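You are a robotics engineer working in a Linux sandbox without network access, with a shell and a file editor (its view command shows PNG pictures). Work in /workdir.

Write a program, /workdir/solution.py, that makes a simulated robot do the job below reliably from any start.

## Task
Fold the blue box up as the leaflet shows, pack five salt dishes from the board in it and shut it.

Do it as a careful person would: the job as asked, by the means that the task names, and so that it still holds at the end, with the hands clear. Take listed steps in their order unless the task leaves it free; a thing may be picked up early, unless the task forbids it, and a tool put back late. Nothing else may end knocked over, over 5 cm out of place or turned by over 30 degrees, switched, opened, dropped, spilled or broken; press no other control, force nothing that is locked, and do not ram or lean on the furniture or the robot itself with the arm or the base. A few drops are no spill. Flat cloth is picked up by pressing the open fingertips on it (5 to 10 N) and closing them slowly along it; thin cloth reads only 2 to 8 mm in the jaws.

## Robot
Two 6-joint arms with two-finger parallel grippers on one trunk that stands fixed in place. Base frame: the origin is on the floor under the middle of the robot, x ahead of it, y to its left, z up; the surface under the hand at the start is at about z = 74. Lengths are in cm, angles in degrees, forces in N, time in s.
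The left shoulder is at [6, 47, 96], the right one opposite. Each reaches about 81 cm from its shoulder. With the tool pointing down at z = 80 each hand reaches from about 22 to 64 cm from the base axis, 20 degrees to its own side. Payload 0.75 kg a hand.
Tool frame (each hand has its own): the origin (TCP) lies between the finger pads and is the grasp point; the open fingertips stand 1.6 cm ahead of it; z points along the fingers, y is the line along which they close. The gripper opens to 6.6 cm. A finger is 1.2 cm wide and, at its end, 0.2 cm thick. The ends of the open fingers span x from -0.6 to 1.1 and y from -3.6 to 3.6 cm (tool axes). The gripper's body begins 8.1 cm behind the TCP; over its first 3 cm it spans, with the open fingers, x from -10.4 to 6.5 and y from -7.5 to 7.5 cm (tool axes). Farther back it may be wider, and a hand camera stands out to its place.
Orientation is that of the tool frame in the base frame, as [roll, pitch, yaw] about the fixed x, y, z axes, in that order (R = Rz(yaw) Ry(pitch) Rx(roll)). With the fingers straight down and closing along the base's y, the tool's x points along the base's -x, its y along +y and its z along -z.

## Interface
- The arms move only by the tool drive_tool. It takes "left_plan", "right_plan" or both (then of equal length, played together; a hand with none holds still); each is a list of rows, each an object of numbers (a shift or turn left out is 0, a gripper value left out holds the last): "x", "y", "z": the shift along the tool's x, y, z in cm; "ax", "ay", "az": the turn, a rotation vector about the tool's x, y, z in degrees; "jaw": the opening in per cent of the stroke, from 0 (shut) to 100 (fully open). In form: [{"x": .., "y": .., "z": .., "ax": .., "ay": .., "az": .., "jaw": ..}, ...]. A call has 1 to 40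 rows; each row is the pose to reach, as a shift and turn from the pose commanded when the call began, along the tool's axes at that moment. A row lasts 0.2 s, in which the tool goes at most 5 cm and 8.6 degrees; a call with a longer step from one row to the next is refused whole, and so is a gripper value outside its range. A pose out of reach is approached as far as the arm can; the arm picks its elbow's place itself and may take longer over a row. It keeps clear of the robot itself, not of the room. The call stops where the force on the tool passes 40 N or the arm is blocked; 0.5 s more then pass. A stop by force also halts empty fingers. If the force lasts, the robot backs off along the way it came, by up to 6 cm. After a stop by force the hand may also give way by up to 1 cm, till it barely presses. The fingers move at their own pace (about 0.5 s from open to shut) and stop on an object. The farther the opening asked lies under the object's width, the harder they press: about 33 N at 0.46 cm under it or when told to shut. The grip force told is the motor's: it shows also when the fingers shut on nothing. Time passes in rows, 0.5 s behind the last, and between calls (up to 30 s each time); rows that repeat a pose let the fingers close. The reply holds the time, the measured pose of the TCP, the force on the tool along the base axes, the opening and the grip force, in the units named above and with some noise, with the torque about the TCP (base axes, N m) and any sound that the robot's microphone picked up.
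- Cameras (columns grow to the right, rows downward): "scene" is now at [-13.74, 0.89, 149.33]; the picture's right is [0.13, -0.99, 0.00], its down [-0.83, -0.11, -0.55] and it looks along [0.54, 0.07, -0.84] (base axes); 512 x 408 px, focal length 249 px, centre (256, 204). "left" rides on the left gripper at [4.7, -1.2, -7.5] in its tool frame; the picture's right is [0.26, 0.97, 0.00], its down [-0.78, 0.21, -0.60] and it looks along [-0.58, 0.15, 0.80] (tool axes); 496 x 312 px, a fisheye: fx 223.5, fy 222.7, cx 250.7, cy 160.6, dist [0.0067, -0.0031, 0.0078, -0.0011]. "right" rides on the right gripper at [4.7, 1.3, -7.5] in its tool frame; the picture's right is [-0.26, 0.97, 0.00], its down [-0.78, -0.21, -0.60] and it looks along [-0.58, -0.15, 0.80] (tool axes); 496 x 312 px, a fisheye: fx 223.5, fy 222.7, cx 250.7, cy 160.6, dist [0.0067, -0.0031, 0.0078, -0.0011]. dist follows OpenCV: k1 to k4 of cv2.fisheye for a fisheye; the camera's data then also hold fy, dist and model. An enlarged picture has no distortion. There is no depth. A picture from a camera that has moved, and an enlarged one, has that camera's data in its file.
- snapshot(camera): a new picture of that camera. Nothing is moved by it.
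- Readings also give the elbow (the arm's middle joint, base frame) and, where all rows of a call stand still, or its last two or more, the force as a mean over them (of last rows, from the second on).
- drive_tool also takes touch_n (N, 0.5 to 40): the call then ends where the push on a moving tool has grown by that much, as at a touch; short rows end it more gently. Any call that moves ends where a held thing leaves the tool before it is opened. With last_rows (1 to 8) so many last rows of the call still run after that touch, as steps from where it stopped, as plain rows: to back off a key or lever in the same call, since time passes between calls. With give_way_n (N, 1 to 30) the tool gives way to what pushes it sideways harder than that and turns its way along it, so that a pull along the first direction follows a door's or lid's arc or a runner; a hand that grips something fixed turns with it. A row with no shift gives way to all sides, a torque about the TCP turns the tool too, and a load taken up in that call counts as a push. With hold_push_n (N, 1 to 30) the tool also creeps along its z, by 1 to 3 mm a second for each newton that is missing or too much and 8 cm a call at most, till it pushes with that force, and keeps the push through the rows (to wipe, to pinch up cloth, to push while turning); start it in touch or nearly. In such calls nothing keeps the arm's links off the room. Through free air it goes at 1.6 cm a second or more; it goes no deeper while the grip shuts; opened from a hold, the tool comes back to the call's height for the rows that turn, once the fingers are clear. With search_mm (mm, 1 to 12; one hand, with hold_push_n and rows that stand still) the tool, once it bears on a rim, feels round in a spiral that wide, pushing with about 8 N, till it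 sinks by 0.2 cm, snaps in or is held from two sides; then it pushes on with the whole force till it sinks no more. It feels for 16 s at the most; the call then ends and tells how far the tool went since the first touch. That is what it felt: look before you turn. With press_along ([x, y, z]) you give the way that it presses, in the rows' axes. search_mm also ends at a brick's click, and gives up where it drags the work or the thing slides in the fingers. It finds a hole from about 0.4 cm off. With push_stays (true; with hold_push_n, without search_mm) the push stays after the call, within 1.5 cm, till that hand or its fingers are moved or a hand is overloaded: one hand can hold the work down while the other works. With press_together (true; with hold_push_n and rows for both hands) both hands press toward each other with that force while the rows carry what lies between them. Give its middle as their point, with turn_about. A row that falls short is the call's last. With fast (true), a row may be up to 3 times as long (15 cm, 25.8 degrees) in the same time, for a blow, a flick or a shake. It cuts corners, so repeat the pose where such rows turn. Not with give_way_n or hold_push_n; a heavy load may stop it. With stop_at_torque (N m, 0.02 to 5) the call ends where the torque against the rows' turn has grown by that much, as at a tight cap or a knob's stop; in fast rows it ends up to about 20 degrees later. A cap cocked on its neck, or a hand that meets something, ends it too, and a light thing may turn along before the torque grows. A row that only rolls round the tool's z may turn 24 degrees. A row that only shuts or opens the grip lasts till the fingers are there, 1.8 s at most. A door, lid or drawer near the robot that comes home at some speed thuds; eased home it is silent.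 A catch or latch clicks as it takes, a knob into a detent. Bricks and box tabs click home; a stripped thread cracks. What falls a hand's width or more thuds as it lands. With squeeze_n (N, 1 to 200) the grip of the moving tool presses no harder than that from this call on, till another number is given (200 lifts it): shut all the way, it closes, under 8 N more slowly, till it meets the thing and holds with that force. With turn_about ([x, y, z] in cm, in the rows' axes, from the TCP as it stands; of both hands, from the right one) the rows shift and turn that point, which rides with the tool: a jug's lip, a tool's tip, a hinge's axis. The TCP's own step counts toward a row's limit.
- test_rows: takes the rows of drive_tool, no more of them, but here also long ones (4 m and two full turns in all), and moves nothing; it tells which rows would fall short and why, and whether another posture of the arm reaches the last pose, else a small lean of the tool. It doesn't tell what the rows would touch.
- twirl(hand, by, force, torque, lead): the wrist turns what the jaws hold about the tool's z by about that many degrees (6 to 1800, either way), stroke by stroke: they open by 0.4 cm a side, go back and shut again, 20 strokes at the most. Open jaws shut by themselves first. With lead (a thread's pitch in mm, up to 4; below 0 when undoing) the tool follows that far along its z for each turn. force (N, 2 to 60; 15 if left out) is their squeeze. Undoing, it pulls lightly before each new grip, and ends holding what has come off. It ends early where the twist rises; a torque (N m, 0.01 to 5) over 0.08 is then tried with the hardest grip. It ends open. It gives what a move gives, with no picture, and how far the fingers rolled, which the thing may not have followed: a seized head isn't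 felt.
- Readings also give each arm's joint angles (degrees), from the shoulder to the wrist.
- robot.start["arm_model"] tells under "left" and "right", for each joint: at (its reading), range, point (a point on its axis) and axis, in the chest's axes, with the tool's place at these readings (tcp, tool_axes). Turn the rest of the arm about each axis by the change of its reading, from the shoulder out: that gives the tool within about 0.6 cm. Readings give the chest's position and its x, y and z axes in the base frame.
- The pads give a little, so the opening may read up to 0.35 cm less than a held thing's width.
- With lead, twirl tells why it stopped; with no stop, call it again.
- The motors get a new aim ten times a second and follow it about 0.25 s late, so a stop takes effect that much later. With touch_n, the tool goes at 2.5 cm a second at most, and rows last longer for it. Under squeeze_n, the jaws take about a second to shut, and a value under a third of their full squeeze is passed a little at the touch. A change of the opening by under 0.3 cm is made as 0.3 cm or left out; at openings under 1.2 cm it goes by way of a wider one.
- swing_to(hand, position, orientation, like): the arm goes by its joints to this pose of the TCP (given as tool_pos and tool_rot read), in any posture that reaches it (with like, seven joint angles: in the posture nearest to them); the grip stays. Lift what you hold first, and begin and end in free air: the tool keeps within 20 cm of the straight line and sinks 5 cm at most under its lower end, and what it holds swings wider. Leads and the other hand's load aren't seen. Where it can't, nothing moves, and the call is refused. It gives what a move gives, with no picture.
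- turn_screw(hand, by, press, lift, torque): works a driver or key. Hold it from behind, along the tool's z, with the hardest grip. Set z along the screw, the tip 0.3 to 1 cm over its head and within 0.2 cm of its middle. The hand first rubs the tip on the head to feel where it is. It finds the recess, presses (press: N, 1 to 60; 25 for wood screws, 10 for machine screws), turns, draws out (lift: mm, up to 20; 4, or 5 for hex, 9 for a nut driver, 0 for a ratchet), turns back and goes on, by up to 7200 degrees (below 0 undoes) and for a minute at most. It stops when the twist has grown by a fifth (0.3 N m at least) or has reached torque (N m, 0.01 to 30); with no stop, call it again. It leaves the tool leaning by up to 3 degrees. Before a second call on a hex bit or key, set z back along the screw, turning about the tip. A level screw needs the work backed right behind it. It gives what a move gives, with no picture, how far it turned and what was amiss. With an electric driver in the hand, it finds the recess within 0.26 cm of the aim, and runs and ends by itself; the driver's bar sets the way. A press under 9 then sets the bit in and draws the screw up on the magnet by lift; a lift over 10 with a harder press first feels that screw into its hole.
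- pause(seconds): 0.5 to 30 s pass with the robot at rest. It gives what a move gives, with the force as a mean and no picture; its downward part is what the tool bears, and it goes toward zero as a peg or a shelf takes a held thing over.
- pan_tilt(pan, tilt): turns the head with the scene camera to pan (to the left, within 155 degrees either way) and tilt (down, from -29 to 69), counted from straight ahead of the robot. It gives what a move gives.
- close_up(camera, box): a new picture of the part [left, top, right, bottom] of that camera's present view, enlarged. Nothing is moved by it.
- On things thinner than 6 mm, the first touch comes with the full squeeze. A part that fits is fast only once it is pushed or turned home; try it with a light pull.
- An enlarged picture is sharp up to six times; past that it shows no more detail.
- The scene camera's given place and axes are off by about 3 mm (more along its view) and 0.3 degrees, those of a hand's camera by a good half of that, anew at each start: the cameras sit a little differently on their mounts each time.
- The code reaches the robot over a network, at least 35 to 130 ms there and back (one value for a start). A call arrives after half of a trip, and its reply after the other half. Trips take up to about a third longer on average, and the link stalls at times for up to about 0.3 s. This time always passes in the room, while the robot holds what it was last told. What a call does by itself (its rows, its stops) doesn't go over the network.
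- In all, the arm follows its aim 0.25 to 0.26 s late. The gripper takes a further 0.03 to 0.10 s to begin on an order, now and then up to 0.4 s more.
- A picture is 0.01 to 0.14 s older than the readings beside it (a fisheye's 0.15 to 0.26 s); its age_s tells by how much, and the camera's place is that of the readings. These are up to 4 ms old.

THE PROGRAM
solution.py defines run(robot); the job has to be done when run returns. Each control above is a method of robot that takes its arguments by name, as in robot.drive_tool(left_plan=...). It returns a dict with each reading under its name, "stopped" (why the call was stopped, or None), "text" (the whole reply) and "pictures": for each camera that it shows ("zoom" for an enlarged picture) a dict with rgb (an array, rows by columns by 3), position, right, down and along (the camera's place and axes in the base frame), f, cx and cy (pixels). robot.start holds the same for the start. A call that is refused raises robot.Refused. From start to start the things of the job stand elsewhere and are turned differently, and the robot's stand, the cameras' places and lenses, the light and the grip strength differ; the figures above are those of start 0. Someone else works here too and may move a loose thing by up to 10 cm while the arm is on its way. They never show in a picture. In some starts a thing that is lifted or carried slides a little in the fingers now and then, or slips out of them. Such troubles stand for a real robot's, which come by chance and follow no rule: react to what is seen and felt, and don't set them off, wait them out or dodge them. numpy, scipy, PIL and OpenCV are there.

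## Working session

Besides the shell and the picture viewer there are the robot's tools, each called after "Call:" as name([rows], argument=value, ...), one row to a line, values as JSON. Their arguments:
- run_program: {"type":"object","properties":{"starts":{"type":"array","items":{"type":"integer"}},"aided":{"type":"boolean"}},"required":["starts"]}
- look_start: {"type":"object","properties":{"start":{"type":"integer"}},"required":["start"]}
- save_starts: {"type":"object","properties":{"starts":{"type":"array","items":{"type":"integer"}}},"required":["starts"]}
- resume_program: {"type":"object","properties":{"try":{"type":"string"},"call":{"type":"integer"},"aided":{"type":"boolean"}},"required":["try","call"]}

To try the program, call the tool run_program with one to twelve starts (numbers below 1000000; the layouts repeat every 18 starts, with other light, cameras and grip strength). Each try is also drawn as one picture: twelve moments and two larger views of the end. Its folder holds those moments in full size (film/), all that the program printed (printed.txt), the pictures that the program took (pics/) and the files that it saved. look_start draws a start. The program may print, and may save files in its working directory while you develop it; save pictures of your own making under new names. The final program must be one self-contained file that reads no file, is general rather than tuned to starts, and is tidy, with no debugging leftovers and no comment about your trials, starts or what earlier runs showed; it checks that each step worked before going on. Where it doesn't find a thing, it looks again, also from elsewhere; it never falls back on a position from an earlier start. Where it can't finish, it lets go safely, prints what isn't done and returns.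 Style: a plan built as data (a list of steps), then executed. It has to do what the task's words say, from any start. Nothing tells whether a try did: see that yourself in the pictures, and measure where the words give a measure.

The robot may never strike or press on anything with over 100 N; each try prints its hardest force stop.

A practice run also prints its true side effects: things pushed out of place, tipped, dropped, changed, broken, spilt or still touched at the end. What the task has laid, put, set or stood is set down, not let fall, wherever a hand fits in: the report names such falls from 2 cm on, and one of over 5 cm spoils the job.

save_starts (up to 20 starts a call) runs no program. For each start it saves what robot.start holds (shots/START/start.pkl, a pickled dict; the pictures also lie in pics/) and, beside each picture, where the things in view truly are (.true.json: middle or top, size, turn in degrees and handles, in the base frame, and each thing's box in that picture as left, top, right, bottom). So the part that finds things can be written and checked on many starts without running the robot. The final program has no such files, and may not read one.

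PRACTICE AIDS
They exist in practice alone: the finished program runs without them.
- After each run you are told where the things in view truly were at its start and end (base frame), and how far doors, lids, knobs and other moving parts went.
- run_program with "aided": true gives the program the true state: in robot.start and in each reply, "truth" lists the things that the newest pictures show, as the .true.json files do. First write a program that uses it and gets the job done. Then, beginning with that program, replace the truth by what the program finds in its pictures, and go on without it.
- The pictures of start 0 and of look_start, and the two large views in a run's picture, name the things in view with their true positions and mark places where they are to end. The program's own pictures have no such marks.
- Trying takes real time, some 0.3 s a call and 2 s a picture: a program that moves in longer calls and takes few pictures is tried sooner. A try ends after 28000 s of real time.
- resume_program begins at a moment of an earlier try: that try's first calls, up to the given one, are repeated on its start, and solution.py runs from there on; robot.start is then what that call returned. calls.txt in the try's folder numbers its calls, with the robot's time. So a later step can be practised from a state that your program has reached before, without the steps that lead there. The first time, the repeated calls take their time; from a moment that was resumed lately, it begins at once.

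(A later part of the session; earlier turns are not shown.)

```bash
cd /workdir; cat src/f_survey.py src/h_pack.py src/i_plan.py
```

```text
# ---------------------------------------------------------------- finding the things

# Postures from which a hand camera looks at the flat blank: place from its middle, heading, lean and bank.
VIEWPOINTS = {
    "right": [((0, 0, 14), 0, 0, 0), ((2, -6, 11), 60, 25, 0), ((2, -8, 9), 100, 30, 0), ((3, 0, 9), 130, 0, 0),
              ((0, 5, 9), -50, 0, 0), ((0, 0, 9), 20, 0, -25), ((2, -10, 9), 20, 10, 30)],
    "left": [((0, 16, 14), -60, 20, 0), ((0, 12, 10), -100, 25, 15), ((0, 12, 10), -20, 20, -25),
             ((0, 14, 10), -130, 10, 25), ((0, 8, 9), -65, 35, 0)],
}


# Where the box is best for some steps (x, y, yaw), how readily each is given up, and the room needed around it.
Place = namedtuple("Place", "pose leeway margin")
BOARD_LIMIT = 2.0       # the folding needs the table up to this y


class Surveyor(Bench):
    """Finds the things, and a free place for the box."""

    def scene_shot(self):
        view = self.zoom(self.box.points()[0])
        given = view.pose @ inverse(nudge(self.scene_error))
        return None, given, view, locate_camera(self.box, view, (16, 10, 6, 4, 3))

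    def hand_shots(self, side):
        """Pictures of the blank from those viewpoints that the arm has room for, drawn toward its shoulder."""
        arm, middle = self.arms[side], self.box.pose[:3, 3]
        homeward = unit((arm.shoulder - middle) * (1, 1, 0))
        for place, *posture in VIEWPOINTS[side]:
            ways = [Way(frame(hand(*posture), middle + place + back * homeward), STROKE) for back in range(0, 19, 3)]
            way = next((way for way in ways if self.room(side, [way]) >= ROOMY), None)
            if way:
                self.travel(side, way)
                view = self.hand_view(side)
                match = locate_camera(self.box, view)
                if match:
                    yield side, arm.joints, view, match
        self.park(side)

    def find_blank_and_calibrate(self):
        """Find the flat blank, and from pictures of it the errors of the cameras' places and the joints' readings."""
        self.park_both()
        for _ in range(4):
            self.box = find_blank(self.overview(), self.table)
            if self.box is None:
                self.scene = self.scene_view(self.robot.pan_tilt(pan=-10, tilt=54)["pictures"]["scene"])
                continue
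            first = self.scene_shot()
            shots = [shot for side in SIDES for shot in self.hand_shots(side)]
            last = self.scene_shot()
            seen = [[shot[0] for shot in shots].count(side) for side in SIDES]
            if not first[3] or not last[3] or min(seen) < 3:
                continue
            corners = self.box.points()[0][::20]
            if np.abs(last[2].project(corners) - last[2].project(corners, first[2].pose)).max() > 3:
                continue
            self.box, misfits = calibrate(self.box, self.arms, self.scene_error, shots + [last])
            self.table = self.box.pose[2, 3]
            self.note("calibrated", seen, misfits, self.box.pose[:3, 3], self.scene_error)
            if np.median(misfits) < 3:
                self.overview()
                return
        raise Trouble("the flat blank was not found")

    def survey(self):
        """Find the leaflet, the dishes, their board and whatever else lies about."""
        self.leaflet = find_leaflet(self.zoom(block(40, 80, -52, 28, self.table, self.table, 50), 0), self.box)
        self.clutter = find_clutter(self.overview(), self.table)
        for y in (14, 34, -6):
            view = self.zoom(block(24, 68, y - 22, y + 22, self.table, self.table, 50), 0)
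            self.loose = find_dishes(view, self.table + BOARD_SIZE[2])
            if len(self.loose) >= DISH_COUNT:
                self.board = find_board(view, self.table, np.median(self.loose, 0))
                return self.take_stock()
        raise Trouble("the dishes were not found")

    # -------------------------------------------- moving the board

    def board_travel(self, toward, wished):
        """The shift, across the board's edge that faces most that way, which comes nearest to a wished length
        and keeps the board off the other things."""
        normal = max((s * self.board[:3, k] for s in (1, -1) for k in (0, 1)), key=lambda n: n @ toward)
        others = cKDTree(np.r_[self.clutter, apply(self.leaflet, LEAFLET_POINTS)[::20], self.box.points()[0]][:, :2])
        lengths = np.arange(0, min(wished / max(normal @ toward, 0.7), 9.0), 0.25)
        rooms = [others.query(apply(shifted(self.board, length * normal), BOARD_POINTS)[:, :2])[0].min() for length in lengths]
        free = np.cumprod([room >= min(2.0, rooms[0]) for room in rooms]).sum()
        return normal * (lengths[int(free) - 1] if free else 0.0)

    def board_aside(self):
        """The shift that takes the board out of the way of the folding."""
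        return self.board_travel(Y_AXIS, BOARD_LIMIT - apply(self.board, BOARD_POINTS)[:, 1].min())

    def board_back(self):
        """The shift that takes the board back to where it lay."""
        return self.board_travel(-unit(self.pushed), np.linalg.norm(self.pushed))

    def push_board(self, side, purpose):
        """Slide the board, with the sides of two fingertips against its edge."""
        self.park_both()
        shift, before = getattr(self, purpose)(), self.board
        along, across = unit(shift), np.cross(Z_AXIS, unit(shift))
        half = np.abs(along @ before[:3, :2]) @ BOARD_SIZE[:2] / 2
        self.take_stock(board=False)

        def pushing(share, turn, aside, lean):
            R = hand(np.degrees(np.arctan2(along[1], along[0])) + turn, lean * cosd(turn))

            def way(length):
                point = before[:3, 3] + (length - half - 0.55) * along + aside * across
                return Way(frame(R, (*point[:2], self.table + 0.5 + 0.5 * sind(lean))), STROKE, box=self.box)

            end = share * np.linalg.norm(shift)
            return Stroke([self.above(way(-1.2)), way(-1.2)], [way(0.0), way(end / 2), way(end)],
                          [way(end - 1.5), self.above(way(end - 1.5))], ("floor", "left side", "left front ear", "left back ear", "left wing"))

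        stroke = pushing(*self.choose(side, pushing, product((1, 0.75, 0.5), (0, 180), (0, 1.5, -1.5), (15, 25, 35, 42)), enough=0.5))
        self.take_stock()
        self.travel(side, stroke.enter[0])
        self.go(side, stroke.enter, speed=6, settle=1)
        self.go(side, stroke.work, speed=2.5, mode=LOADED)
        self.go(side, stroke.leave, speed=6)
        self.park(side)
        view = self.zoom(apply(shifted(before, shift), BOARD_POINTS), 8)
        self.board = find_board(view, self.table, before[:3, 3] + 0.8 * shift)
        self.pushed = self.pushed + self.board[:3, 3] - before[:3, 3]
        self.count_dishes()

    # -------------------------------------------- moving the box

    def way_to(self, place, turning):
        """Poses that take the box past the other things to the free place nearest to a wished one."""
        rim = apply(inverse(self.box.pose), self.box.points()[0])[::2]
        board = cKDTree(np.concatenate([apply(self.board, BOARD_POINTS)] + [dish + DISH_POINTS for dish in self.loose])[:, :2])

        def room(pose):
            points = apply(pose, rim)
            x, y, z = apply(inverse(self.leaflet), points).T
            return min(board.query(points[:, :2])[0].min() - place.margin,
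                       np.maximum(LEAFLET_SLOPE * z - x, np.abs(y) - LEAFLET_WIDTH / 2).min() - 0.7,
                       points[rim[:, 2] > 3, 0].min(initial=np.inf) - PLATE_EDGE - 0.5)

        start, least = self.box.pose, min(room(self.box.pose), 0.0) - 0.3
        turns = range(-20, 21, 4) if turning else [rotvec(start[:3, :3])[2] - place.pose[2]]
        offsets = np.array(list(product(np.arange(-6, 6.1, 0.5), np.arange(-16, 5.1, 0.5), turns)))
        for x, y, yaw in offsets[np.argsort(((offsets / place.leeway) ** 2).sum(1))] + place.pose:
            goal = frame(rot_z(yaw), (x, y, self.table))
            if room(goal) < 0:
                continue
            for detour in (0, 2, 4, 7, 10):
                poses = [shifted(blend(start, goal, t), -detour * min(1, 4 * t, 4 - 4 * t) * Y_AXIS)
                         for t in np.linspace(0, 1, 13)]
                if all(room(pose) > least for pose in poses[1:]):
                    return poses
        return [start]


# ---------------------------------------------------------------- the dishes

SLOTS = [(2.7, 8.0), (2.7, 0.0), (2.7, -8.0), (-1.4, 4.0), (-1.4, -4.0)]
SPARE_SLOTS = list(product((2.9, 0.8, -1.6), np.arange(-9.0, 9.1, 1.5)))
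CARRY_HEIGHT = WALL + 0.95


class Packer(Folder):
    """Moves the dishes from the board into the box."""

    def dish_way(self, dish, heading, lean, gap):
        R = hand(heading, lean)
        return Way(frame(R, dish + 1.7 * Z_AXIS + 0.8 * R[:, 2]), gap, box=self.box)

    def lifted(self, way, dish):
        return way._replace(pose=shifted(way.pose, (self.table + CARRY_HEIGHT - dish[2]) * Z_AXIS))

    def taking(self, dish, heading, lean):
        around, held = self.dish_way(dish, heading, lean, STROKE), self.dish_way(dish, heading, lean, 2 * DISH_RADIUS)
        over = self.above(around._replace(pose=around.pose @ frame(p=(0, 0, -4))), 8.5)
        return Stroke([over, self.above(around, 5), around], [held, self.lifted(held, dish)], [], ("floor",))

    def setting(self, start, target, heading, lean):
        held, free = self.dish_way(target, heading, lean, 2 * DISH_RADIUS), self.dish_way(target, heading, lean, 5.1)
        over = self.lifted(held, target)
        return Stroke([over._replace(pose=blend(start.pose, over.pose, t)) for t in np.linspace(0, 1, 9)[1:]], [held],
                      [free, self.above(free, 8.5)], ("floor",))

    def transfer_for(self, side, dish, target):
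        """Lean and headings with which a hand can take a dish to a place, upright all the way; None if there are none."""
        self.take_stock(without=dish)

        def headings(point, turns):
            way = point - self.arms[side].shoulder
            return [(np.degrees(np.arctan2(way[1], way[0])) + turn,) for turn in turns]

        for lean in (0, 14, 26, 34, 41):
            def take(heading):
                return self.taking(dish, heading, lean)

            def put(heading):
                return self.setting(take(first).work[-1], target, heading, lean)

            try:
                first, = self.choose(side, take, headings(dish, (0, 25, -25, 50, -50)), enough=0.6, least=0.4)
                last, = self.choose(side, put, headings(target, (0, -20, 20, -40, 40, -65, 65)), enough=0.6, least=0.4)
                return lean, first, last
            except Cramped:
                pass

    def transfer(self, side, dish, target, lean, first, last):
        """Move a dish to a place, given as a function since the box may shift meanwhile."""
        arm = self.arms[side]
        self.park(OTHER[side])
        self.take_stock()
        self.approach(side, self.taking(dish, first, lean).enter[0])
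        seen = [each for each in self.dishes_in(self.hand_view(side)) if np.linalg.norm(each - dish) < 1.5]
        if not seen:
            raise Moved("a dish is not where it was seen")
        take = self.taking(seen[0], first, lean)
        put = self.setting(take.work[-1], target(), last, lean)

        def gripped(ways):
            return [way._replace(gap=3.2) for way in ways]

        self.go(side, take.enter, speed=6, settle=1)
        self.go(side, gripped(take.work[:1]), mode=PRESSING, dwell=3)
        for ways in (take.work[1:], put.enter, put.work):
            if not 3.4 < arm.gap < 4.6:
                raise Blocked("a dish is not held")
            self.go(side, gripped(ways), speed=8 if ways is put.enter else 4, settle=1)
            self.check(side)
        self.go(side, put.leave[:1], mode=PRESSING, dwell=2)
        self.go(side, put.leave[1:], speed=8)
        self.park(side)

    def relay_spots(self):
        """Free places on the board or the table that lie well for both arms, the best first."""
        taken, spots = cKDTree(np.r_[self.box.points()[0], self.loose][:, :2]), []
        for x, y in sorted(product(range(24, 46, 2), range(-4, 20, 2)), key=lambda p: np.hypot(p[0] - 30, 1.5 * p[1] - 3)):
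            beyond = (np.abs(apply(inverse(self.board), (x, y, 0))[:2]) - BOARD_SIZE[:2] / 2).max()
            if taken.query((x, y))[0] > 6 and not -2.6 < beyond < 4:
                spots.append(vec(x, y, self.board[2, 3] if beyond < 0 else self.table))
        return spots

    def pack_dish(self):
        """Take one dish into the box; where neither hand reaches both, the left one first brings it nearer."""
        self.park_both()
        self.count_dishes()
        dishes = sorted(self.loose, key=lambda dish: np.linalg.norm(dish - self.arms["right"].shoulder))
        slots = [vec(*slot, CARD) for slot in SLOTS + SPARE_SLOTS
                 if all(np.linalg.norm(dish[:2] - slot) > 5.0 for dish in self.packed)]
        for slot in slots[:3]:
            for side, dish in product(SIDES, dishes):
                how = self.transfer_for(side, dish, self.box.at(*slot))
                if how:
                    return self.transfer(side, dish, lambda: self.box.at(*slot), *how)
            for spot in self.relay_spots()[:6]:
                if self.transfer_for("right", spot, self.box.at(*slot)):
                    for dish in dishes:
                        how = self.transfer_for("left", dish, spot)
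                        if how:
                            return self.transfer("left", dish, lambda: spot, *how)
        raise Cramped("no hand reaches both a dish and a free place in the box")
# ---------------------------------------------------------------- the plan

FLAT_PLACE = Place(vec(34.0, -17.0, 0), vec(2, 2, 9), 1.6)
OPEN_PLACE = Place(vec(35.0, -17.0, 2), vec(2, 2, 9), 1.6)
FRONT_PLACE = Place(vec(35.8, -15.0, 8), vec(1, 3, 6), 1.0)
LID_PLACE = Place(vec(35.5, -13.5, -88), vec(1.5, 2, 6), 1.5)

# What a step is called, where the box must be for it, what does it, the angles it should leave and those it must.
Step = namedtuple("Step", "name place action expect need tries", defaults=({}, {}, 4))


def side_step(side):
    return Step(f"stand the {side} side wall up", OPEN_PLACE, ("fold_side", side),
                {side + " side": 96, side + " front ear": -44, side + " back ear": -44}, {side + " side": (84, 115)})


def ear_step(side, end):
    name = f"{side} {end} ear"
    return Step(f"turn the {name} in", OPEN_PLACE, ("fold_ear", side, end), {name: 84, side + " side": 91}, {name: (79, 115)})


def wing_step(side):
    name = side + " wing"
    return Step(f"fold the lid's {name}", LID_PLACE, ("fold_wing", side), {name: 89}, {name: (83, 115)})


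PLAN = [
    Step("push the board aside", None, ("push_board", "right", "board_aside"), need={"board_aside": (0, 2)}, tries=2),
    Step("lift the right side wall's edge", FLAT_PLACE, ("peel_side",), {"right side": 20}, {"right side": (11, 115)}),
    Step("raise the right side wall", FLAT_PLACE, ("fold_side", "right", 105, 3), {"right side": 58}, {"right side": (42, 115)}),
    Step("start the left side wall's crease", OPEN_PLACE, ("crease_by_lever", "left side"), {"left side": 20}, {"left side": (11, 115)}),
    side_step("left"),
    side_step("right"),
    ear_step("right", "back"),
    ear_step("right", "front"),
    ear_step("left", "back"),
    ear_step("left", "front"),
    Step("start the front wall's crease", FRONT_PLACE, ("crease_by_lever", "front"), {"front": 21}, {"front": (11, 100)}),
    Step("raise the front wall", FRONT_PLACE, ("raise_front",), {"front": 48}, {"front": (38, 100)}),
    Step("roll the inner wall into its slots", FRONT_PLACE, ("roll_front",), dict(front=90, top=82, inner=98),
         dict(front=(84, 96), top=(68, 110), inner=(78, 112))),
    Step("start the back wall's crease", FRONT_PLACE, ("crease_back",), {"back": 17}, {"back": (9, 100)}),
    Step("raise the back wall", FRONT_PLACE, ("raise_back",), {"back": 41}, {"back": (32, 100)}),
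    Step("crease the lid", FRONT_PLACE, ("crease_lid",), dict(back=40, lid=40), {"lid": (28, 70)}),
    wing_step("right"),
    wing_step("left"),
    Step("fold the lid's flap", LID_PLACE, ("fold_tuck",), dict(back=31, lid=32, tuck=67), {"tuck": (48, 85)}),
    *[Step(f"pack dish {count}", LID_PLACE, ("pack_dish",), need={"dishes": (count, DISH_COUNT)}, tries=6)
      for count in range(1, DISH_COUNT + 1)],
    Step("shut the lid", LID_PLACE, ("shut_lid",), dict(back=88, lid=93, tuck=86), dict(back=(82, 96), lid=(85, 102))),
    Step("push the board back", None, ("push_board", "left", "board_back"), need={"board_back": (0, 2)}, tries=2),
]


class Job(Packer):
    """Carries the plan out."""

    place = None

    def measure(self, name):
        if name in self.box.angles:
            return self.box.angles[name]
        return len(self.packed) if name == "dishes" else np.linalg.norm(getattr(self, name)())

    def meets(self, need):
        return all(low <= self.measure(name) <= high for name, (low, high) in need.items())

    def bring_to(self, place, leeway):
        """Move the box to the best free place, unless it lies within some centimetres of it."""
        standing = self.box.angles["right side"] > 40
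        for _ in range(3 if place else 0):
            poses = self.way_to(place, standing)
            distance, angle = apart(self.box.pose, poses[-1])
            if distance < leeway and angle < 3.5 * leeway:
                return
            (self.carry if standing else self.drag)(poses)
            self.look()
            leeway = 2.0

    def carry_out(self, step):
        leeway, reason = 2.0 if step.place is not self.place else 4.0, "it does not stay as it should"
        self.place = step.place
        for _ in range(step.tries + 1):
            if self.meets(step.need):
                return
            try:
                self.bring_to(step.place, leeway)
                getattr(self, step.action[0])(*step.action[1:])
            except (Moved, Cramped) as trouble:
                leeway, reason = 0.7, trouble
                self.note("trouble", trouble)
                continue
            except Blocked as trouble:
                reason = trouble
                self.note("trouble", trouble)
                for side in reversed(SIDES):
                    self.retreat(side)
            self.look(step.expect)
            if "dishes" in step.need:
                self.count_dishes()
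        if not self.meets(step.need):
            raise Trouble(reason)

    def work_through(self, plan):
        """Do the steps in their order; where one fails, let go and tell what is left."""
        todo = list(plan)
        try:
            self.find_blank_and_calibrate()
            self.survey()
            while todo:
                self.carry_out(todo[0])
                todo.pop(0)
        except (Trouble, self.robot.Refused) as trouble:
            print(f"Stopped: {trouble}. Not done: {'; '.join(dict.fromkeys(step.name for step in todo))}.")
        self.park_both()


def run(robot):
    Job(robot).work_through(PLAN)
```

```bash
cd /workdir; sed -n 1,260p src/g_folds.py
```

```text
FLAP = ("front", "top", "inner")


def settled(held):
    """The angle to which a crease springs back after it was held for some seconds."""
    return 0.635 * held - 7


class Folder(Surveyor):
    """The folds of the leaflet."""

    def floor_spots(self, side, xs, nearest):
        """Places on the floor for a holding hand, from `nearest` back toward its own side."""
        s = SIGN[side]
        return [(x, y) for y in np.arange(nearest, 9.1 * s, 1.5 * s) for x in xs]

    def drag(self, poses):
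        """Slide the flat blank to a new place under two fingertips, which cannot turn it."""
        def slide(heading, lean):
            press = self.pressing(3.0, 0, heading, lean, 0, STROKE, [self.box], ("floor",))
            hold = inverse(self.box.pose) @ press.work[0].pose
            ways = [Way(pose @ hold, STROKE, box=Box(pose, self.box.angles)) for pose in poses]
            return press._replace(work=ways, leave=[self.above(ways[-1])])

        self.park("left")
        stroke = slide(*self.choose("right", slide, product((0, 30, 60, -30), (0, 12, 24))))
        self.press("right", stroke, 8.0)
        pulls = 3.0 * unit(np.diff(np.array(poses)[:, :3, 3], axis=0)) - 8.0 * Z_AXIS
        self.go("right", [way._replace(force=pull) for way, pull in zip(stroke.work[1:], pulls)], speed=4, mode=PRESSING)
        self.holding["right"], self.box = None, stroke.work[-1].box
        self.go("right", stroke.leave, mode=PRESSING)

    def side_grip(self, x, lean):
        """The frame, in the box's axes, of fingers on both faces of the right side wall."""
        return inverse(self.box.pose) @ self.box.frames()["right side"] @ frame(
            rot((90, 0, 0)) @ hand(0, lean), (x, -HALF_Y - 1.2, CARD / 2))

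    def carry(self, poses):
        """Take the box by a standing wall and slide it to a new place."""
        rolled = self.box.angles["inner"] > 70

        def slide(along, lean):
            grip = frame(hand(90, lean), (0.3 - HALF_X, along, 1.4)) if rolled else self.side_grip(along, lean)

            def way(pose, gap=0.0, back=0.0):
                return Way(pose @ grip @ frame(p=(0, 0, -back)), gap, box=Box(pose, self.box.angles))

            over, off = way(self.box.pose, 2.8, 3.8), way(poses[-1], 2.8, 3.8)
            return Stroke([self.above(over, 8), over, way(self.box.pose, 2.8)],
                          [way(self.box.pose)] * 4 + [way(pose) for pose in poses[1:]],
                          [way(poses[-1], 2.8), off, self.above(off, 8)],
                          FLAP + ("right front ear",) if rolled else ("right side", "floor"))

        self.park("left")
        variants = product((-3, -7, 2), (5, 15, -5)) if rolled else product((0, 2), (0, -12, 12))
        self.perform("right", slide, self.choose("right", slide, variants), 0.5)
        self.box = Box(poses[-1], self.box.angles)

    def peel_side(self):
        """Slide a fingertip along the table against the right side's edge, and lift the edge by friction."""
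        name = "right side"

        def edge(bank, x, lean, level=0.1):
            R = self.box.hand(0, lean, bank)

            def way(angle, off, up=0.0, push=0.0, down=0.0):
                box = self.box.folded({name: angle})
                panel = box.frames()[name]
                point = apply(panel, (x, -SIDE_TOP - off, level)) + up * Z_AXIS
                return Way(frame(R, point + R[:, 1] * STROKE / 2), STROKE, push * panel[:3, 1] - down * Z_AXIS, box)

            start = max(0.0, self.box.angles[name] - 4)
            down = 4.0 * (start < 2)
            lift = [way(start + (45 - start) * t, -0.15 - 0.15 * t, push=6.0) for t in np.linspace(0, 1, 10)]
            return Stroke([self.above(way(start, 0.6)), way(start, 0.6, 0.7)],
                          [way(start, 0.6), way(start, 0.6, down=down), way(start, -0.1, 0, 2.0, down),
                           way(start, -0.15, 0, 7.0, down)] + lift[1:],
                          [way(45, 0), way(45, 1.3), self.above(way(45, 1.3), 5)],
                          (name, "right front ear", "right back ear"))

        variant = self.choose("right", edge, product((45, 40, 35), (0, 3, -3), (0, -10, 10)))
        self.hold_for("right", edge(*variant), self.floor_spots("left", (0,), -1.0))
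        stroke = self.begin("right", edge, variant)
        landed = self.go("right", stroke.work[:2], speed=2, mode=PRESSING)[2]
        stroke = edge(*variant, 0.1 + np.clip(landed, -0.2, 0.3))
        self.note("landed", landed)
        for way in stroke.work[2:4]:
            self.go("right", [way], speed=1, mode=PRESSING)
        self.check("right")
        self.go("right", stroke.work[4:], speed=1, mode=PRESSING)
        self.wait(4)
        self.check("right")
        self.go("right", stroke.leave, speed=5, mode=PRESSING)

    def fold_side(self, side, peak=171, wait=8):
        """Bend a side wall well past where it is to stand, since it springs back."""
        s, name = SIGN[side], side + " side"

        def overbend(out, bank, heading, x, gap=2.4):
            R, start = self.box.hand(heading, 0, -s * bank), self.box.angles[name]

            def way(angle, off=0.0):
                return self.finger_way(self.box.folded({name: angle}), name, (x, s * (HALF_Y + 3.0)), R, s, gap, off)

            first = way(start, 0.4)
            first = first._replace(pose=shifted(first.pose, out * s * self.box.pose[:3, 1]))
            back = [way(angle) for angle in np.linspace(peak, 0.58 * peak, 6)[1:]] + [way(0.5 * peak, 0.8)]
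            return Stroke([self.above(first), first],
                          [way(start, 0.3)] + [way(t) for t in np.r_[start + 5:min(peak, 120):9, 120:peak:2, peak]],
                          back + [self.above(back[-1])], (name, side + " front ear", side + " back ear"))

        variant = self.choose(side, overbend, product((1.5, 1.05), (30, 24, 36), (0, -12, 12), (0, -3, 3)))
        self.hold_for(side, overbend(*variant), self.floor_spots(OTHER[side], (0,), 1.0 * s))
        self.perform(side, overbend, variant, wait)

    def fold_ear(self, side, end):
        """Pinch an ear from above and swing it in by the wrist, well past square."""
        s, e, name = SIGN[side], {"front": -1, "back": 1}[end], f"{side} {end} ear"

        def ear(peak, lean, heading):
            start, wall = self.box.angles[name], self.box.angles[side + " side"]
            spot, turn = (e * (EAR_X + 2.8), s * (HALF_Y + 2.0), CARD / 2), rot((-90 * s, 0, 0)) @ hand(heading, lean)

            def way(angle, gap=0.0):
                share = np.interp(angle - max(start, 0), (0, 30), (0, 1)) * (gap == 0)
                box = self.box.folded({name: angle, side + " side": wall + share * (90.5 - wall)})
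                panel = box.frames()[name]
                return Way(frame(panel[:3, :3] @ turn, apply(panel, spot)), gap, -3.0 * share * Z_AXIS, box)

            around, done = way(start, 3.0), way(settled(peak), 2.0)
            return Stroke([self.above(around, 7.5), self.above(around, 4.8), around],
                          [way(start)] * 3 + [way(t) for t in np.r_[start + 6:peak:7, peak]],
                          [way(t) for t in np.linspace(peak, settled(peak), 7)[1:]] + [done, self.above(done, 7.5)],
                          (name, side + " side"))

        peaks = (152, 144) if self.box.angles[name] > 40 else (152, 144, 125, 100)
        variant = self.choose("right", ear, product(peaks, (0, -12, 12), (0, 180)), enough=0.65)
        if side == "right":
            self.hold_for("right", ear(*variant), self.floor_spots("left", (0,), 3.0))
        else:
            self.park("left")
        self.perform("right", ear, variant, 7)

    def pin_for(self, stroke, name, spots):
        """The left hand's shut fingertips hold a panel on the table, close to its crease."""
        other = arm_cloud(self.arms["right"], all_ways(stroke))
        boxes = [way.box for way in stroke.work[::-3]]

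        def pin(spot, turn, lean, bank):
            heading = self.bearing("left", self.box.at(*spot, 0)) + turn
            return self.pressing(*spot, heading, lean, bank, 0.0, boxes, (name, "floor"))

        variant = self.choose("left", pin, product(spots, (0, -25, 25, -50), (12, 24, 36), (0, 12, -12)), other)
        self.press("left", pin(*variant), 16.0)

    def crease_by_lever(self, name):
        """Start a crease of the floor: the left hand pins the panel, the right one lifts the floor by the right side."""
        x, share, pins = {"left side": (2.5, 1.0, [(x, HALF_Y + 1.2) for x in (2, 0, 4)]),
                          "front": (2.8, 0.6, [(-HALF_X - 1.2, y) for y in (1, 4, 6, 9, 11)])}[name]

        def lever(angle, lean):
            grip = self.side_grip(x, -lean)

            def way(tip, gap=0.0):
                box = self.box.tipped(name, tip)
                R = (self.box.tipped(name, share * tip).pose @ grip)[:3, :3]
                return Way(frame(R, box.at(*grip[:3, 3])), gap, box=box)

            around = way(0, 2.5)
            over = around._replace(pose=around.pose @ frame(p=(0, 0, -3.8)))
            return Stroke([self.above(over, 9), over, around], [way(t) for t in np.linspace(0, angle, 9)],
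                          [around, over, self.above(over, 9)], ("right side", "floor"))

        variant = self.choose("right", lever, product((50, 44), (15, 5, -5, 25) if share < 1 else (0, -12, 12)))
        self.pin_for(lever(*variant), name, pins)
        stroke = self.begin("right", lever, variant, speed=6)
        self.go("right", stroke.work[:1], mode=PRESSING, dwell=2)
        self.go("right", stroke.work[1:], speed=6, mode=LOADED)
        self.wait(6)
        self.check("right")
        self.go("right", stroke.work[:3:-1], speed=10, mode=LOADED)
        self.let_go("left")
        self.go("right", stroke.work[3::-1], speed=8, mode=LOADED)
        self.go("right", stroke.leave, mode=PRESSING)

    def lifting(self, wall, name, spot, reach, gives, R, touched):
        """A finger goes under a flap from the right and pushes a wall up against the ears."""
        start = self.box.angles[wall]

        def way(t, off=0.0):
            box = self.box.folded({wall: start + t * (90 - start)})
            box = box.folded({flap: box.angles[flap] + t * give for flap, give in gives.items()})
            return self.finger_way(box, name, spot, R, -1, off=off)

        def beside(way):
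            return way._replace(pose=shifted(way.pose, -(spot[1] + reach + 1.3) * self.box.pose[:3, 1]))

        first, back = way(0, 0.3), [way(t) for t in (0.85, 0.7, 0.55)] + [way(0.4, 0.3)]
        return Stroke([self.above(beside(first), 9), beside(first)], [first] + [way(t) for t in np.linspace(0.08, 1, 10)],
                      back + [beside(back[-1]), self.above(beside(back[-1]), 11)], touched)

    def raise_front(self):
        def under_flap(x, bank, heading, lean):
            return self.lifting("front", "inner", (x, -11.3), 12.6, {"top": 7, "inner": 5},
                                self.box.hand(heading, lean, bank), FLAP)

        variant = self.choose("right", under_flap, product((-12.4, -11.5), (30, 24, 40), (10, 25, 40), (0, -12, -24)))
        self.hold_for("right", under_flap(*variant), self.floor_spots("left", (4.5, 2.5, 0.5), 3.0), ("back",))
        self.perform("right", under_flap, variant, 5)

    def straddling(self, pose, spare, box):
        """From a frame with shut fingers inside the front wall, the way with the other finger `spare` before it."""
        local = inverse(box.pose) @ pose
        wall = apply(inverse(local), [(-HALF_X - CARD / 2, local[1, 3], z) for z in (min(WALL, local[2, 3]), WALL + 0.2)])
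        gap = (wall[:, 1] + 0.096 * np.minimum(wall[:, 2], 0)).max() + spare
        return Way(pose @ frame(p=(0, gap / 2, 0)), gap, box=box)

    def roll_front(self):
        """One finger rolls the inner wall over the ears until its tabs meet the floor. A slanted pinch then lifts
        them to their slots, and rocking the pinch strokes them down until they click."""
        def rolled(y, lean, x, z, bank, spare=0.0):
            box = self.box.folded(dict(zip(FLAP, (90, 80, 100))))
            return self.straddling(frame(box.hand(90, lean, bank), box.at(x, y, z)), spare, box)

        def roll(y, lean):
            front, top, inner = [self.box.angles[name] for name in FLAP]
            shapes = [(front, top, inner, 0, 2.9), (90, top + 6, inner + 4, -18, 3.2),
                      (91, max(45, top + 12), max(8, inner + 6), -18, 2.7), (90, 85, max(15, inner + 12), -3, 2.8),
                      (89, 97, max(35, inner + 18), 14, 3.2), (89, 97, 54, 26, 3.55)]

            def way(t, off=0.0):
                *angles, bank, along = [np.interp(t, range(len(shapes)), values) for values in zip(*shapes)]
                box = self.box.folded(dict(zip(FLAP, angles)))
                pose = self.finger_way(box, "inner", (-TOP_END - along, y), box.hand(90, lean, bank), -1, 0.0, off).pose
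                if t < 3:
                    gap = np.interp(t, (0.5, 2.25), (0, way(3).gap))
                    return Way(pose @ frame(p=(0, gap / 2, 0)), gap, box=box)
                return self.straddling(pose, np.interp(t, (3, 5), (0.7, 0.3)), box)

            edge = apply(inverse(self.box.pose) @ self.box.frames()["inner"], (-INNER_END, y, 0))
            first = Way(frame(self.box.hand(90, lean, 10), self.box.at(*edge - (1.5, 0, 1.4))), 0.0, box=self.box)
            opened = rolled(y, lean, -4.6, 1.8, 3, 0.8)
            return Stroke([self.above(first, 11), first], [way(t) for t in np.linspace(0.25, 5, 20)],
                          [rolled(y, lean, -5.2, 1.5, 32, 0.3), opened, self.above(opened, 10)], FLAP + ("right front ear",))

        variant = self.choose("right", roll, product((-8.0, -6), (5, 15, -5)))
        self.hold_for("right", roll(*variant), self.floor_spots("left", (4.5, 2.5, 0.5), 3.0), ("back",))
        stroke, arm = self.begin("right", roll, variant), self.arms["right"]
        wide, shut = stroke.work[-1], rolled(*variant, -5.4, 1.3, 26)
        self.heard = ""
        self.go("right", stroke.work[:-3], speed=4, mode=LOADED)
        for _ in range(4):
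            self.go("right", stroke.work[-3:-1], speed=3, mode=LOADED, settle=2)
            self.go("right", [wide], speed=3, mode=PRESSING)
            self.check("right")
            gaps = [STROKE] * 2
            while len(gaps) < 16 and gaps[-2] - arm.gap > 0.04 and arm.gap > 1.7:
                gaps.append(arm.gap)
                share = np.clip((wide.gap - arm.gap + 0.4) / (wide.gap - shut.gap), 0, 1)
                self.go("right", [Way(blend(wide.pose, shut.pose, share), 0.0)], speed=3, mode=PRESSING, dwell=6)
```

```bash
cd /workdir; sed -n 260,469p src/g_folds.py; cat dev/h2.py dev/full.py dev/x1.py
```

```text
                self.go("right", [Way(blend(wide.pose, shut.pose, share), 0.0)], speed=3, mode=PRESSING, dwell=6)
                self.check("right")
            for bank in (2, 30, -2, 34) if arm.gap < 2.0 else ():
                turn = about(self.box.at(-EAR_X, 0, 2.2), (bank - 26) * self.box.pose[:3, 1])
                self.go("right", [Way(turn @ shut.pose, 0.0)], speed=1.5, mode=PRESSING, dwell=3)
                self.check("right")
                if "click" in self.heard:
                    break
            if "click" in self.heard:
                break
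        self.go("right", stroke.leave, speed=6, mode=PRESSING)

    def crease_back(self):
        """Start the back wall's crease: take the box by its front wall and tip it over that crease."""
        def tipping(angle, y, lean):
            def way(tip, gap=0.0):
                box = self.box.tipped("back", tip)
                return Way(box.pose @ frame(hand(90, lean, np.interp(tip, (0, 12), (0, 6))), (-HALF_X + 0.3, y, 1.2)),
                           gap, box=box)

            around = way(0, 3.0)
            return Stroke([self.above(around, 8), self.above(around, 5), around],
                          [way(t) for t in np.linspace(0, angle, 11)], [around, self.above(around, 8)],
                          FLAP + ("right front ear", "floor"))

        self.park("left")
        variant = self.choose("right", tipping, product((48, 42, 36), (-4, -8), (5, 15, -5)))
        stroke = self.begin("right", tipping, variant, speed=6)
        self.go("right", stroke.work[:1], mode=PRESSING, dwell=2)
        self.go("right", stroke.work[1:], speed=6, mode=LOADED)
        self.wait(6)
        self.check("right")
        self.go("right", stroke.work[-2::-1], speed=8, mode=LOADED)
        self.go("right", stroke.leave, mode=PRESSING)

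    def clamp_for(self, stroke):
        """The left hand takes the front wall and presses the box on the table."""
        other = arm_cloud(self.arms["right"], all_ways(stroke)[::2] + stroke.work[-1:])
        boxes = [way.box for way in stroke.work[::-4]]

        def clamp(y, lean, turn):
            around = Way(frame(self.box.hand(-90, lean), self.box.at(-HALF_X + 0.3, y, 1.4)), 3.0, box=self.box)
            work = [Way(around.pose, 0.0, box=box) for box in boxes]
            return flipped(Stroke([self.above(around, 8), self.above(around, 5), around], work, [],
                                  FLAP + ("left front ear",)), turn)

        now = self.holding["left"]
        if now and now.touched[0] == "front" and self.room(
                "left", [now.work[0]._replace(box=box) for box in boxes], other, now.touched) >= 0.7 * ROOMY:
            return
        self.press("left", clamp(*self.choose("left", clamp, product((3, 5, 7, 0, 9), (15, 25, 35, 45), (0, 180)), other)), 12.0)

    def raise_back(self):
        def under_wing(x, bank, heading, lean):
            return self.lifting("back", "right wing", (x, -14.2), WING_END, {"lid": 8, "right wing": 6},
                                self.box.hand(heading, lean, bank), ("right wing", "lid", "back"))

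        variant = self.choose("right", under_wing, product((17.5, 15), (40, 50, 30), (-10, 0, -25), (12, 24, 0)))
        self.clamp_for(under_wing(*variant))
        self.perform("right", under_wing, variant, 6)

    def gripping(self, box, name, spot, slant=0.0, gap=0.0, down=0.0):
        """The fingers on both faces of a panel of the lid, pointing toward the back wall."""
        panel = box.frames()[name]
        return Way(frame(panel[:3, :3] @ rot_y(90) @ hand(90, 0, slant), apply(panel, (*spot, CARD / 2))),
                   gap, -down * Z_AXIS, box)

    def crease_lid(self):
        """Take the lid from above and bend it forward, so that afterwards it stands upright by itself."""
        def bend(peak, y, tilt, turn):
            back, lid, depth = self.box.angles["back"], self.box.angles["lid"], 5.3

            def way(back, lid, slant=0.0, spare=0.0):
                gap = max(0.0, depth * (sind(-slant) - 0.096 * cosd(slant)) + CARD) * (slant < 0) + 2 * spare
                way = self.gripping(self.box.folded({"back": back, "lid": lid}), "lid", (TUCK_END - depth, y), slant, gap)
                return way._replace(pose=way.pose @ frame(p=(0, (spare - gap / 2 + CARD / 2) * (gap > 0), 0)))

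            slant = min(-1.0, back + lid + tilt - 90)
            around, upright = way(back, lid, slant, 0.8), max(0.0, lid - tilt)
            rising = [way(back + t * (90 - back), lid, (1 - t) * slant) for t in np.linspace(0, 1, 8)]
            done = way(50, settled(peak), 0, 1.3)
            return flipped(Stroke([self.above(around, 17), around], rising + [way(90, t, -5) ._replace(gap=0.0) for t in np.linspace(lid + 6, peak, 9)],
                                  [way(90 - 40 * t, peak + t * (settled(peak) - peak)) for t in np.linspace(0.15, 1, 7)]
                                  + [done, self.above(done, 20)], ("lid", "tuck")), turn)

        self.park("left")
        variant = self.choose("right", bend, product((66, 58, 50), (-2, -6), (10, 0), (0, 180)))
        self.perform("right", bend, variant, 7, speed=6)

    def fold_wing(self, side):
        """Pinch a wing of the lid from above and swing it in by the wrist."""
        s, name = SIGN[side], side + " wing"

        def swing(tilt, turn, peak=164):
            start, back = self.box.angles[name], self.box.angles["back"]

            def way(angle, gap=0.0):
                share = np.interp(angle - start, (0, 40), (0, 1))
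                box = self.box.folded({name: angle, "back": back + 10 * share * (gap == 0), "tuck": min(0.0, 150 - 1.3 * angle)})
                way = self.gripping(box, name, (18.8, s * 14.8), 0, gap)
                return way._replace(pose=way.pose @ frame(rot_y(s * np.interp(angle, (70, 125), (tilt, 30)))))

            def over(way, up, before=0.0):
                return way._replace(pose=shifted(way.pose, way.box.frames()["lid"][:3, :3] @ (up, 0, before)))

            around, done = way(start, 3.0), way(settled(peak), 2.0)
            return flipped(Stroke([over(around, 2.5, 5 * cosd(min(start, 90)) + 2), over(around, 2.5), around],
                                  [way(start)] * 3 + [way(t) for t in np.r_[start + 6:peak:7, peak]],
                                  [way(t) for t in np.linspace(peak, settled(peak), 7)[1:]] + [done, over(done, 2.5), over(done, 3, 4)],
                                  (name, "tuck", "lid")), turn)

        variant = self.choose("right", swing, product((30, 20, 10, 0), (90 - 90 * s, 90 + 90 * s)), enough=0.6)
        self.lean_on_front(swing(*variant))
        self.perform("right", swing, variant, 8)

    def lean_on_front(self, stroke):
        """The left hand's shut fingers press on the top of the front wall."""
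        other = arm_cloud(self.arms["right"], all_ways(stroke)[::2] + stroke.work[-1:])
        boxes = [way.box for way in stroke.work[::-4]]

        def rest(spin, y, lean, turn):
            heading = self.bearing("left", self.box.at(-HALF_X, y, 0)) + turn
            return flipped(self.pressing(-HALF_X + 0.4 + 0.5 * cosd(heading), y, heading, lean, 0, 0.0, boxes, FLAP,
                                         WALL + 0.15), spin)

        self.press("left", rest(*self.choose("left", rest, product((0, 90, -90), (0, -5, 5, -9, 9), (25, 40), (0, -25, 25)), other)), 12.0)

    def fold_tuck(self):
        """Pinch the lid's front flap and turn it inward, drawing the lid back to give the hand room."""
        def turning(shape, y, lean, turn):
            peak, low = shape
            back, lid, start = [self.box.angles[name] for name in ("back", "lid", "tuck")]

            def way(angle, share, gap=0.0, lead=0.0):
                share = 1 + share * (low / (back + lid) - 1)
                box = self.box.folded({"back": share * back, "lid": share * lid, "tuck": angle})
                way = self.gripping(box, "tuck", (LID_END + 0.9, y), -lead, gap)
                return way._replace(pose=way.pose @ frame(rot_y(-lean)))

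            around, done = way(start, 0, 2.6), way(settled(peak), 0.4, 2.2)
            over, off = [way._replace(pose=way.pose @ frame(p=(0, 0, -4))) for way in (around, done)]
            return flipped(Stroke([self.above(over, 21), over, around],
                                  [way(start, 0)] * 3 + [way(start + t * (peak - start), t ** 2, 0, 5) for t in np.linspace(0, 1, 14)[1:]],
                                  [way(peak + t * (settled(peak) - peak), 1 - 0.6 * t) for t in np.linspace(0, 1, 7)[1:]]
                                  + [done, off], ("tuck", "lid")), turn)

        variant = self.choose("right", turning, product(((115, 45), (115, 35), (115, 25), (105, 25)), (4, -4), (0, 15), (0, 180)))
        self.lean_on_front(turning(*variant))
        self.perform("right", turning, variant, 6, speed=6)

    def lid_way(self, back, lid, lean, turn, off=0.0):
        """One finger on the lid's outer face, the other behind the back wall as soon as it gets there."""
        box = self.box.folded({"back": back, "lid": lid})
        spot = apply(inverse(box.pose) @ box.frames()["lid"], (BEND_X + 5.7, 0, -off))
        bank = min(58.0, np.degrees(np.arccos(np.clip((HALF_X + CARD / 2 - spot[0]) / STROKE, 0, 1))))
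        R = hand(90, lean, bank)
        return Way(box.pose @ frame(R, spot - R[:, 1] * STROKE / 2) @ frame(rot_z(turn)), STROKE, box=box)

    def shut_lid(self):
        """The right hand brings the lid down and backs the hinge. The left one keeps the box from sliding
        and guides the flap in, whose spring then holds the lid."""
        def lowering(lean, turn):
            back, lid = self.box.angles["back"], self.box.angles["lid"]
            first = self.lid_way(back, lid, lean, turn, 1.2)
            behind = first._replace(pose=first.pose @ frame(p=(0, 0, -3)))
            shapes = list(np.linspace((back, lid), (90, 42), 9)) + [(90, 60), (90, 67)]
            work = [self.lid_way(*shape, lean, turn) for shape in shapes]
            return Stroke([self.above(behind, 8), behind, first], work, [], ("lid", "back"))

        variant = self.choose("right", lowering, product((0, 15, -15), (0, 180)))
        other = arm_cloud(self.arms["right"], all_ways(lowering(*variant))[::2])

        def guiding(heading, y, spin, lean):
            def way(x, z):
                return Way(frame(self.box.hand(heading, lean) @ rot_z(spin), self.box.at(x, y, z)), 0.0)

            return Stroke([way(-8.3, 7.5), way(-7.6, 2.5), way(-6.5, 2.5)],
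                          [way(-8.3, 2.7), way(-8.3, 6.7), way(-7.3, 6.7), way(-5.9, 6.2), way(-4.45, 5.8)],
                          [way(-7.5, 5.9), way(-7.6, 2.5), way(-6.5, 2.5)], ())

        def lower(lid, backing, down):
            force = -backing * self.box.pose[:3, 0] - down * Z_AXIS
            miss = self.go("right", [self.lid_way(90, lid, *variant)._replace(force=force)], speed=2, mode=PRESSING)[2]
            self.check("right")
            return miss

        posture = self.choose("left", guiding, product((15, 25, 5, -10), (0, -4, -8), (-90, 90), (45, 52)), other)
        guide = self.begin("left", guiding, posture, speed=5)
        work = self.begin("right", lowering, variant).work
        work = [way._replace(force=-np.interp(way.box.angles["back"], (65, 90), (0, 5)) * self.box.pose[:3, 0]) for way in work]
        self.go("right", work[:6], speed=4, mode=LOADED)
        self.go("right", work[6:9], speed=3, mode=PRESSING)
        lower(60, 3, 2)
        lower(67, 2, 1)
        self.wait(2)
        self.box = work[-1].box
        self.look()
        guide = guiding(*posture)
        self.go("left", guide.work[:3], speed=4, settle=1)
        self.go("left", guide.work[3:], speed=3, settle=2)
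        self.check("left")
        lower(72, 0, 2)
        lower(78, 0, 2)
        self.go("left", guide.leave, speed=4)
        if lower(84, 0, 2) < 0.7:
            lower(90, 0, 2)
            lower(90, 0, 5)
            self.wait(10)
        self.go("right", [self.above(self.lid_way(90, 90, *variant), 14)], speed=5, mode=PRESSING)
        self.go("left", guide.enter[::-1], mode=PRESSING)
exec(open('/workdir/dev/lib.py').read())
import builtins,os,traceback
_log=open('log.txt','w')
_det=open('detail.txt','w')
def detail(*a): builtins.print(*a,file=_det,flush=True)
def print(*a,**k): builtins.print(*a,file=_log,flush=True); detail(*a)
def things(r):
    T=r.get('truth') or []; return T['things'] if isinstance(T,dict) else T
class Counted:
    def __init__(s,robot,n=0): s.r=robot;s.n=n;s.start=robot.start;s.Refused=robot.Refused;s.T={};s.pics=[];s.dishes=[]
    def __getattr__(s,k):
        f=getattr(s.r,k)
        def call(**kw):
            s.n+=1; r=s.last=f(**kw)
            if k in('snapshot','close_up'):
                s.T.update({t['name']:t for t in things(r)}); s.dishes=[t for t in things(r) if t['name']=='salt dish']
            extra=[l.replace('heard: ','')[:60] for l in r['text'].split('\n') if k in('drive_tool','pause') and not l.startswith(("time_s","left_","right_","chest","head","left joints","right joints","stops so far","stopped in"))]
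            if extra or r['stopped']: print('  NOTE',s.n,re.sub(r'stopped in row (\d+) \((\w)\w+ hand\): the (\w+).*',r'r\1 \2 \3',r['stopped'] or '')[:40],*extra)
            return r
        return call
TN={'front wall':'front','wall top':'top','inner wall':'inner','back wall':'back','left lid wing':'left wing','right lid wing':'right wing','lid flap':'tuck'}
def short(n): return ''.join(w[0] for w in n.split()) if ' ' in n else n
def where(g,b=None): b=b or g.box; return '(%.1f %.1f %.0f)'%(*b.pose[:2,3],rotvec(b.pose[:3,:3])[2])
def true_angles(T): return {TN.get(n[9:],n[9:]):t['now'] for n,t in T.items() if 'now' in t and n.startswith('blue box')}
def true_pose(T,table):
    P=[];Q=[]
    for n,t in T.items():
        loc={'':(0,0),'left side':(0,HALF_Y),'right side':(0,-HALF_Y),'front':(-HALF_X,0),'back':(HALF_X,0)}.get(TN.get(n[9:],n[9:])) if n.startswith('blue box') else None
        if loc is not None: P.append(loc); Q.append((t.get('pivot') or t['centre'])[:2])
    if len(P)<2: return None
    P=np.array(P,float);Q=np.array(Q);a=P-P.mean(0);b=Q-Q.mean(0)
    R=rot_z(np.degrees(np.arctan2((a[:,0]*b[:,1]-a[:,1]*b[:,0]).sum(),(a*b).sum()))); p=Q.mean(0)-R[:2,:2]@P.mean(0)
    return frame(R,(*p,table))
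def pack_view(v): return dict(rgb=v.rgb,f=v.focal[0],fy=v.focal[1],cx=v.centre[0],cy=v.centre[1],model='fisheye' if v.dist is not None else None,dist=v.dist),v.pose
_k=[0]
class Dev(Job):
    cheat=False; verbose=False; record=True; held=False; mag=3.5; focus=(2,0,2); stepname=''
    def note(s,*w):
        if 1:
            (print if s.verbose or w[0] not in SIDES+('calibrated','landed') or w[0] in SIDES and w[2][0]<0.35 else detail)('  ',*[('%.1f %s'%(x[0],[v if isinstance(v,str) else np.round(v,1).tolist() if not (isinstance(v,tuple) and isinstance(v[0],str)) else v for v in x[1]]) if isinstance(x,tuple) else x) for x in w])
    def save(s,name=None):
        d={k:v for k,v in s.__dict__.items() if k not in ('robot','scene','cheat','verbose','held','record','focus','mag') and not callable(v)}
        d['scene_packed']=(dict(pack_view(s.scene)[0],rgb=np.zeros(s.scene.rgb.shape[:2]+(0,))),s.scene.pose)
        pickle.dump((d,s.robot.n),open((name or 'c%d'%s.robot.n)+'.pkl','wb'))
    def changes(s,A):
        t=' '.join('%s=%.0f'%(short(n),A[n]) for n in CREASES if n in A and abs(A[n]-s.shown.get(n,0))>2.5)
        s.shown.update({n:A[n] for n in A if abs(A[n]-s.shown.get(n,0))>2.5}); return t
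    def peek(s,tag='',side=None,cam=None):
        s.robot.T={}; v=s.zoom(s.box.at(*s.focus)[None],57/s.mag/1.0*0.9)
        if cam: v=s.hand_view(cam)
        _k[0]+=1; im=v.rgb[:,:,::-1].copy(); cv2.putText(im,'[%d] %s'%(s.robot.n,tag),(5,20),0,0.6,(0,0,255),2); cv2.imwrite('p%03d.png'%_k[0],im)
        shown,s.shown=s.shown,getattr(s,'dshown',{}); txt='  [%d] p%d %s %s'%(s.robot.n,_k[0],tag,s.changes(true_angles(s.robot.T))); s.dshown,s.shown=s.shown,shown
        if s.robot.T.get('blue box',{}).get('tilt',0)>2: txt+=' TILT %d'%s.robot.T['blue box']['tilt']
        if side: a=s.arms[side]; txt+=' tip %s F %s gap %.2f'%(apply(inverse(s.box.pose),a.tip()[:3,3]),a.force.round(),a.gap)
        (detail if tag=='held' else print)(txt)
    def check(s,side):
        if s.held: s.peek('held',side=side)
    def track_box(s,views,expect,far):
        T=s.robot.T; prior=s.box; A=true_angles(T); pose=true_pose(T,s.table); mine=None
        if pose is not None:
            if not hasattr(s,'fudge'): s.fudge=s.box.pose[:2,3]-pose[:2,3]
            pose[:2,3]+=s.fudge
        s.known={**getattr(s,'known',prior.angles),**(expect or {}),**A}; true=Box(prior.pose if pose is None else pose,s.known); npiv=sum('blue box'+n in T for n in ('',' left side',' right side',' front wall',' back wall'))
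        if s.record:
            pickle.dump(dict(views=[pack_view(v) for v in views],prior=(prior.pose,prior.angles),expect=expect,true=(true.pose,true.angles),known=list(A),T=T,step=s.stepname,
                hands=[(a.tip(),a.gap,a.limbs(a.joints+a.offset)) for a in s.arms.values()],things=(s.board,s.leaflet,s.loose,s.packed)),open('d%04d.pkl'%s.robot.n,'wb'))
        err=''; ok=0
        if s.cheat: s.box=true
        else:
            t0=time.process_time(); ok=super().track_box(views,expect,far); s.cpu=getattr(s,'cpu',0)+time.process_time()-t0
            if T:
                d,a=apart(s.box.pose,true.pose)
                err=' '.join((['pose %.2f %.1f'%(d,a)] if npiv>2 and (d>0.5 or a>1.5) else [])+['%s %.0f/%.0f'%(short(n),s.box.angles[n],A[n]) for n in A if abs(s.box.angles[n]-A[n])>6 and (n in expect or abs(s.box.angles[n]-A[n])>10)])
                key=re.sub(r'[-\d./ ]','',err); err=' ERR '+err if err and key!=getattr(s,'errkey','') else ''; s.errkey=key
        show=true if npiv>2 else s.box
        d,a=apart(prior.pose,show.pose); txt=(where(s,show)+' ' if d>0.5 or a>2.5 else '')+s.changes(A if T else s.box.angles)+err
        if T.get('blue box',{}).get('tilt',0)>2: txt+=' TILT %d'%T['blue box']['tilt']
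        if ok>10: txt+=' MISFIT %d'%ok
        if txt: print('  [%d]'%s.robot.n,txt)
        return ok
    def look(s,expect=None):
        s.robot.T={}; super().look(expect)
    def carry_out(s,step):
        s.stepname=step.name
        if not s.meets(step.need): s.save('s%02d'%PLAN.index(step)); print('%d.%s c%d'%(PLAN.index(step),step.action[0],s.robot.n))
        super().carry_out(step)
    def count_dishes(s):
        super().count_dishes(); true=np.array([t['centre'][:2] for t in s.robot.dishes]).reshape(-1,2)
        mine=np.array([d[:2] for d in s.loose]+[s.box.at(*d)[:2] for d in s.packed]).reshape(-1,2)
        err=cdist(mine,true-0+getattr(s,'fudge',0)).min(1).round(1) if len(true) and len(mine) else ''
        txt='   dishes %d+%d %s'%(len(s.loose),len(s.packed),'err %.1f'%max(err) if len(err) and max(err)>0.6 else '')
        if txt[:20]!=getattr(s,'dtxt',''): print(txt)
        s.dtxt=txt[:20]
    def push_board(s,*a):
        w=getattr(s,a[1])(); super().push_board(*a); t=s.robot.T.get('board',{}); print('   wished',w[:2].round(1),'board',s.board[:2,3].round(1),rotvec(s.board[:3,:3])[2].round(),'true',t.get('centre','')[:2],t.get('yaw'))
    def survey(s):
        super().survey(); print('   box',where(s),'board',s.board[:2,3],rotvec(s.board[:3,:3])[2].round(),'leaflet',s.leaflet[:2,3],rotvec(s.leaflet[:3,:3])[2].round(),len(s.loose))
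def load(robot,path,cls=None):
    g=(cls or Dev).__new__(cls or Dev)
    o,n=pickle.load(open(_g.glob('/workdir/runs/%s*/%s.pkl'%tuple(path.split('/')))[0],'rb'))
    p,pose=o.pop('scene_packed'); g.scene=View(dict(p,rgb=np.zeros(p['rgb'].shape[:2]+(3,),np.uint8)),pose)
    g.__dict__.update(o); g.robot=Counted(robot,n); g.shown=dict(g.box.angles)
    return g
def fresh(robot,cls=None):
    c=Counted(robot); g=(cls or Dev)(c); g.shown={}; return g
import sys; sys.path.insert(0,'/workdir/dev')
from h2 import *
exec(open('/workdir/dev/x1.py').read())
def run(robot):
    g=fresh(robot); g.held=True
    job(g)
def job(g):
    try: g.work_through(PLAN)
    except Exception: print(traceback.format_exc()[-900:])
    print('cpu %.0f of %.0f'%(getattr(g,'cpu',0),time.process_time()))
```

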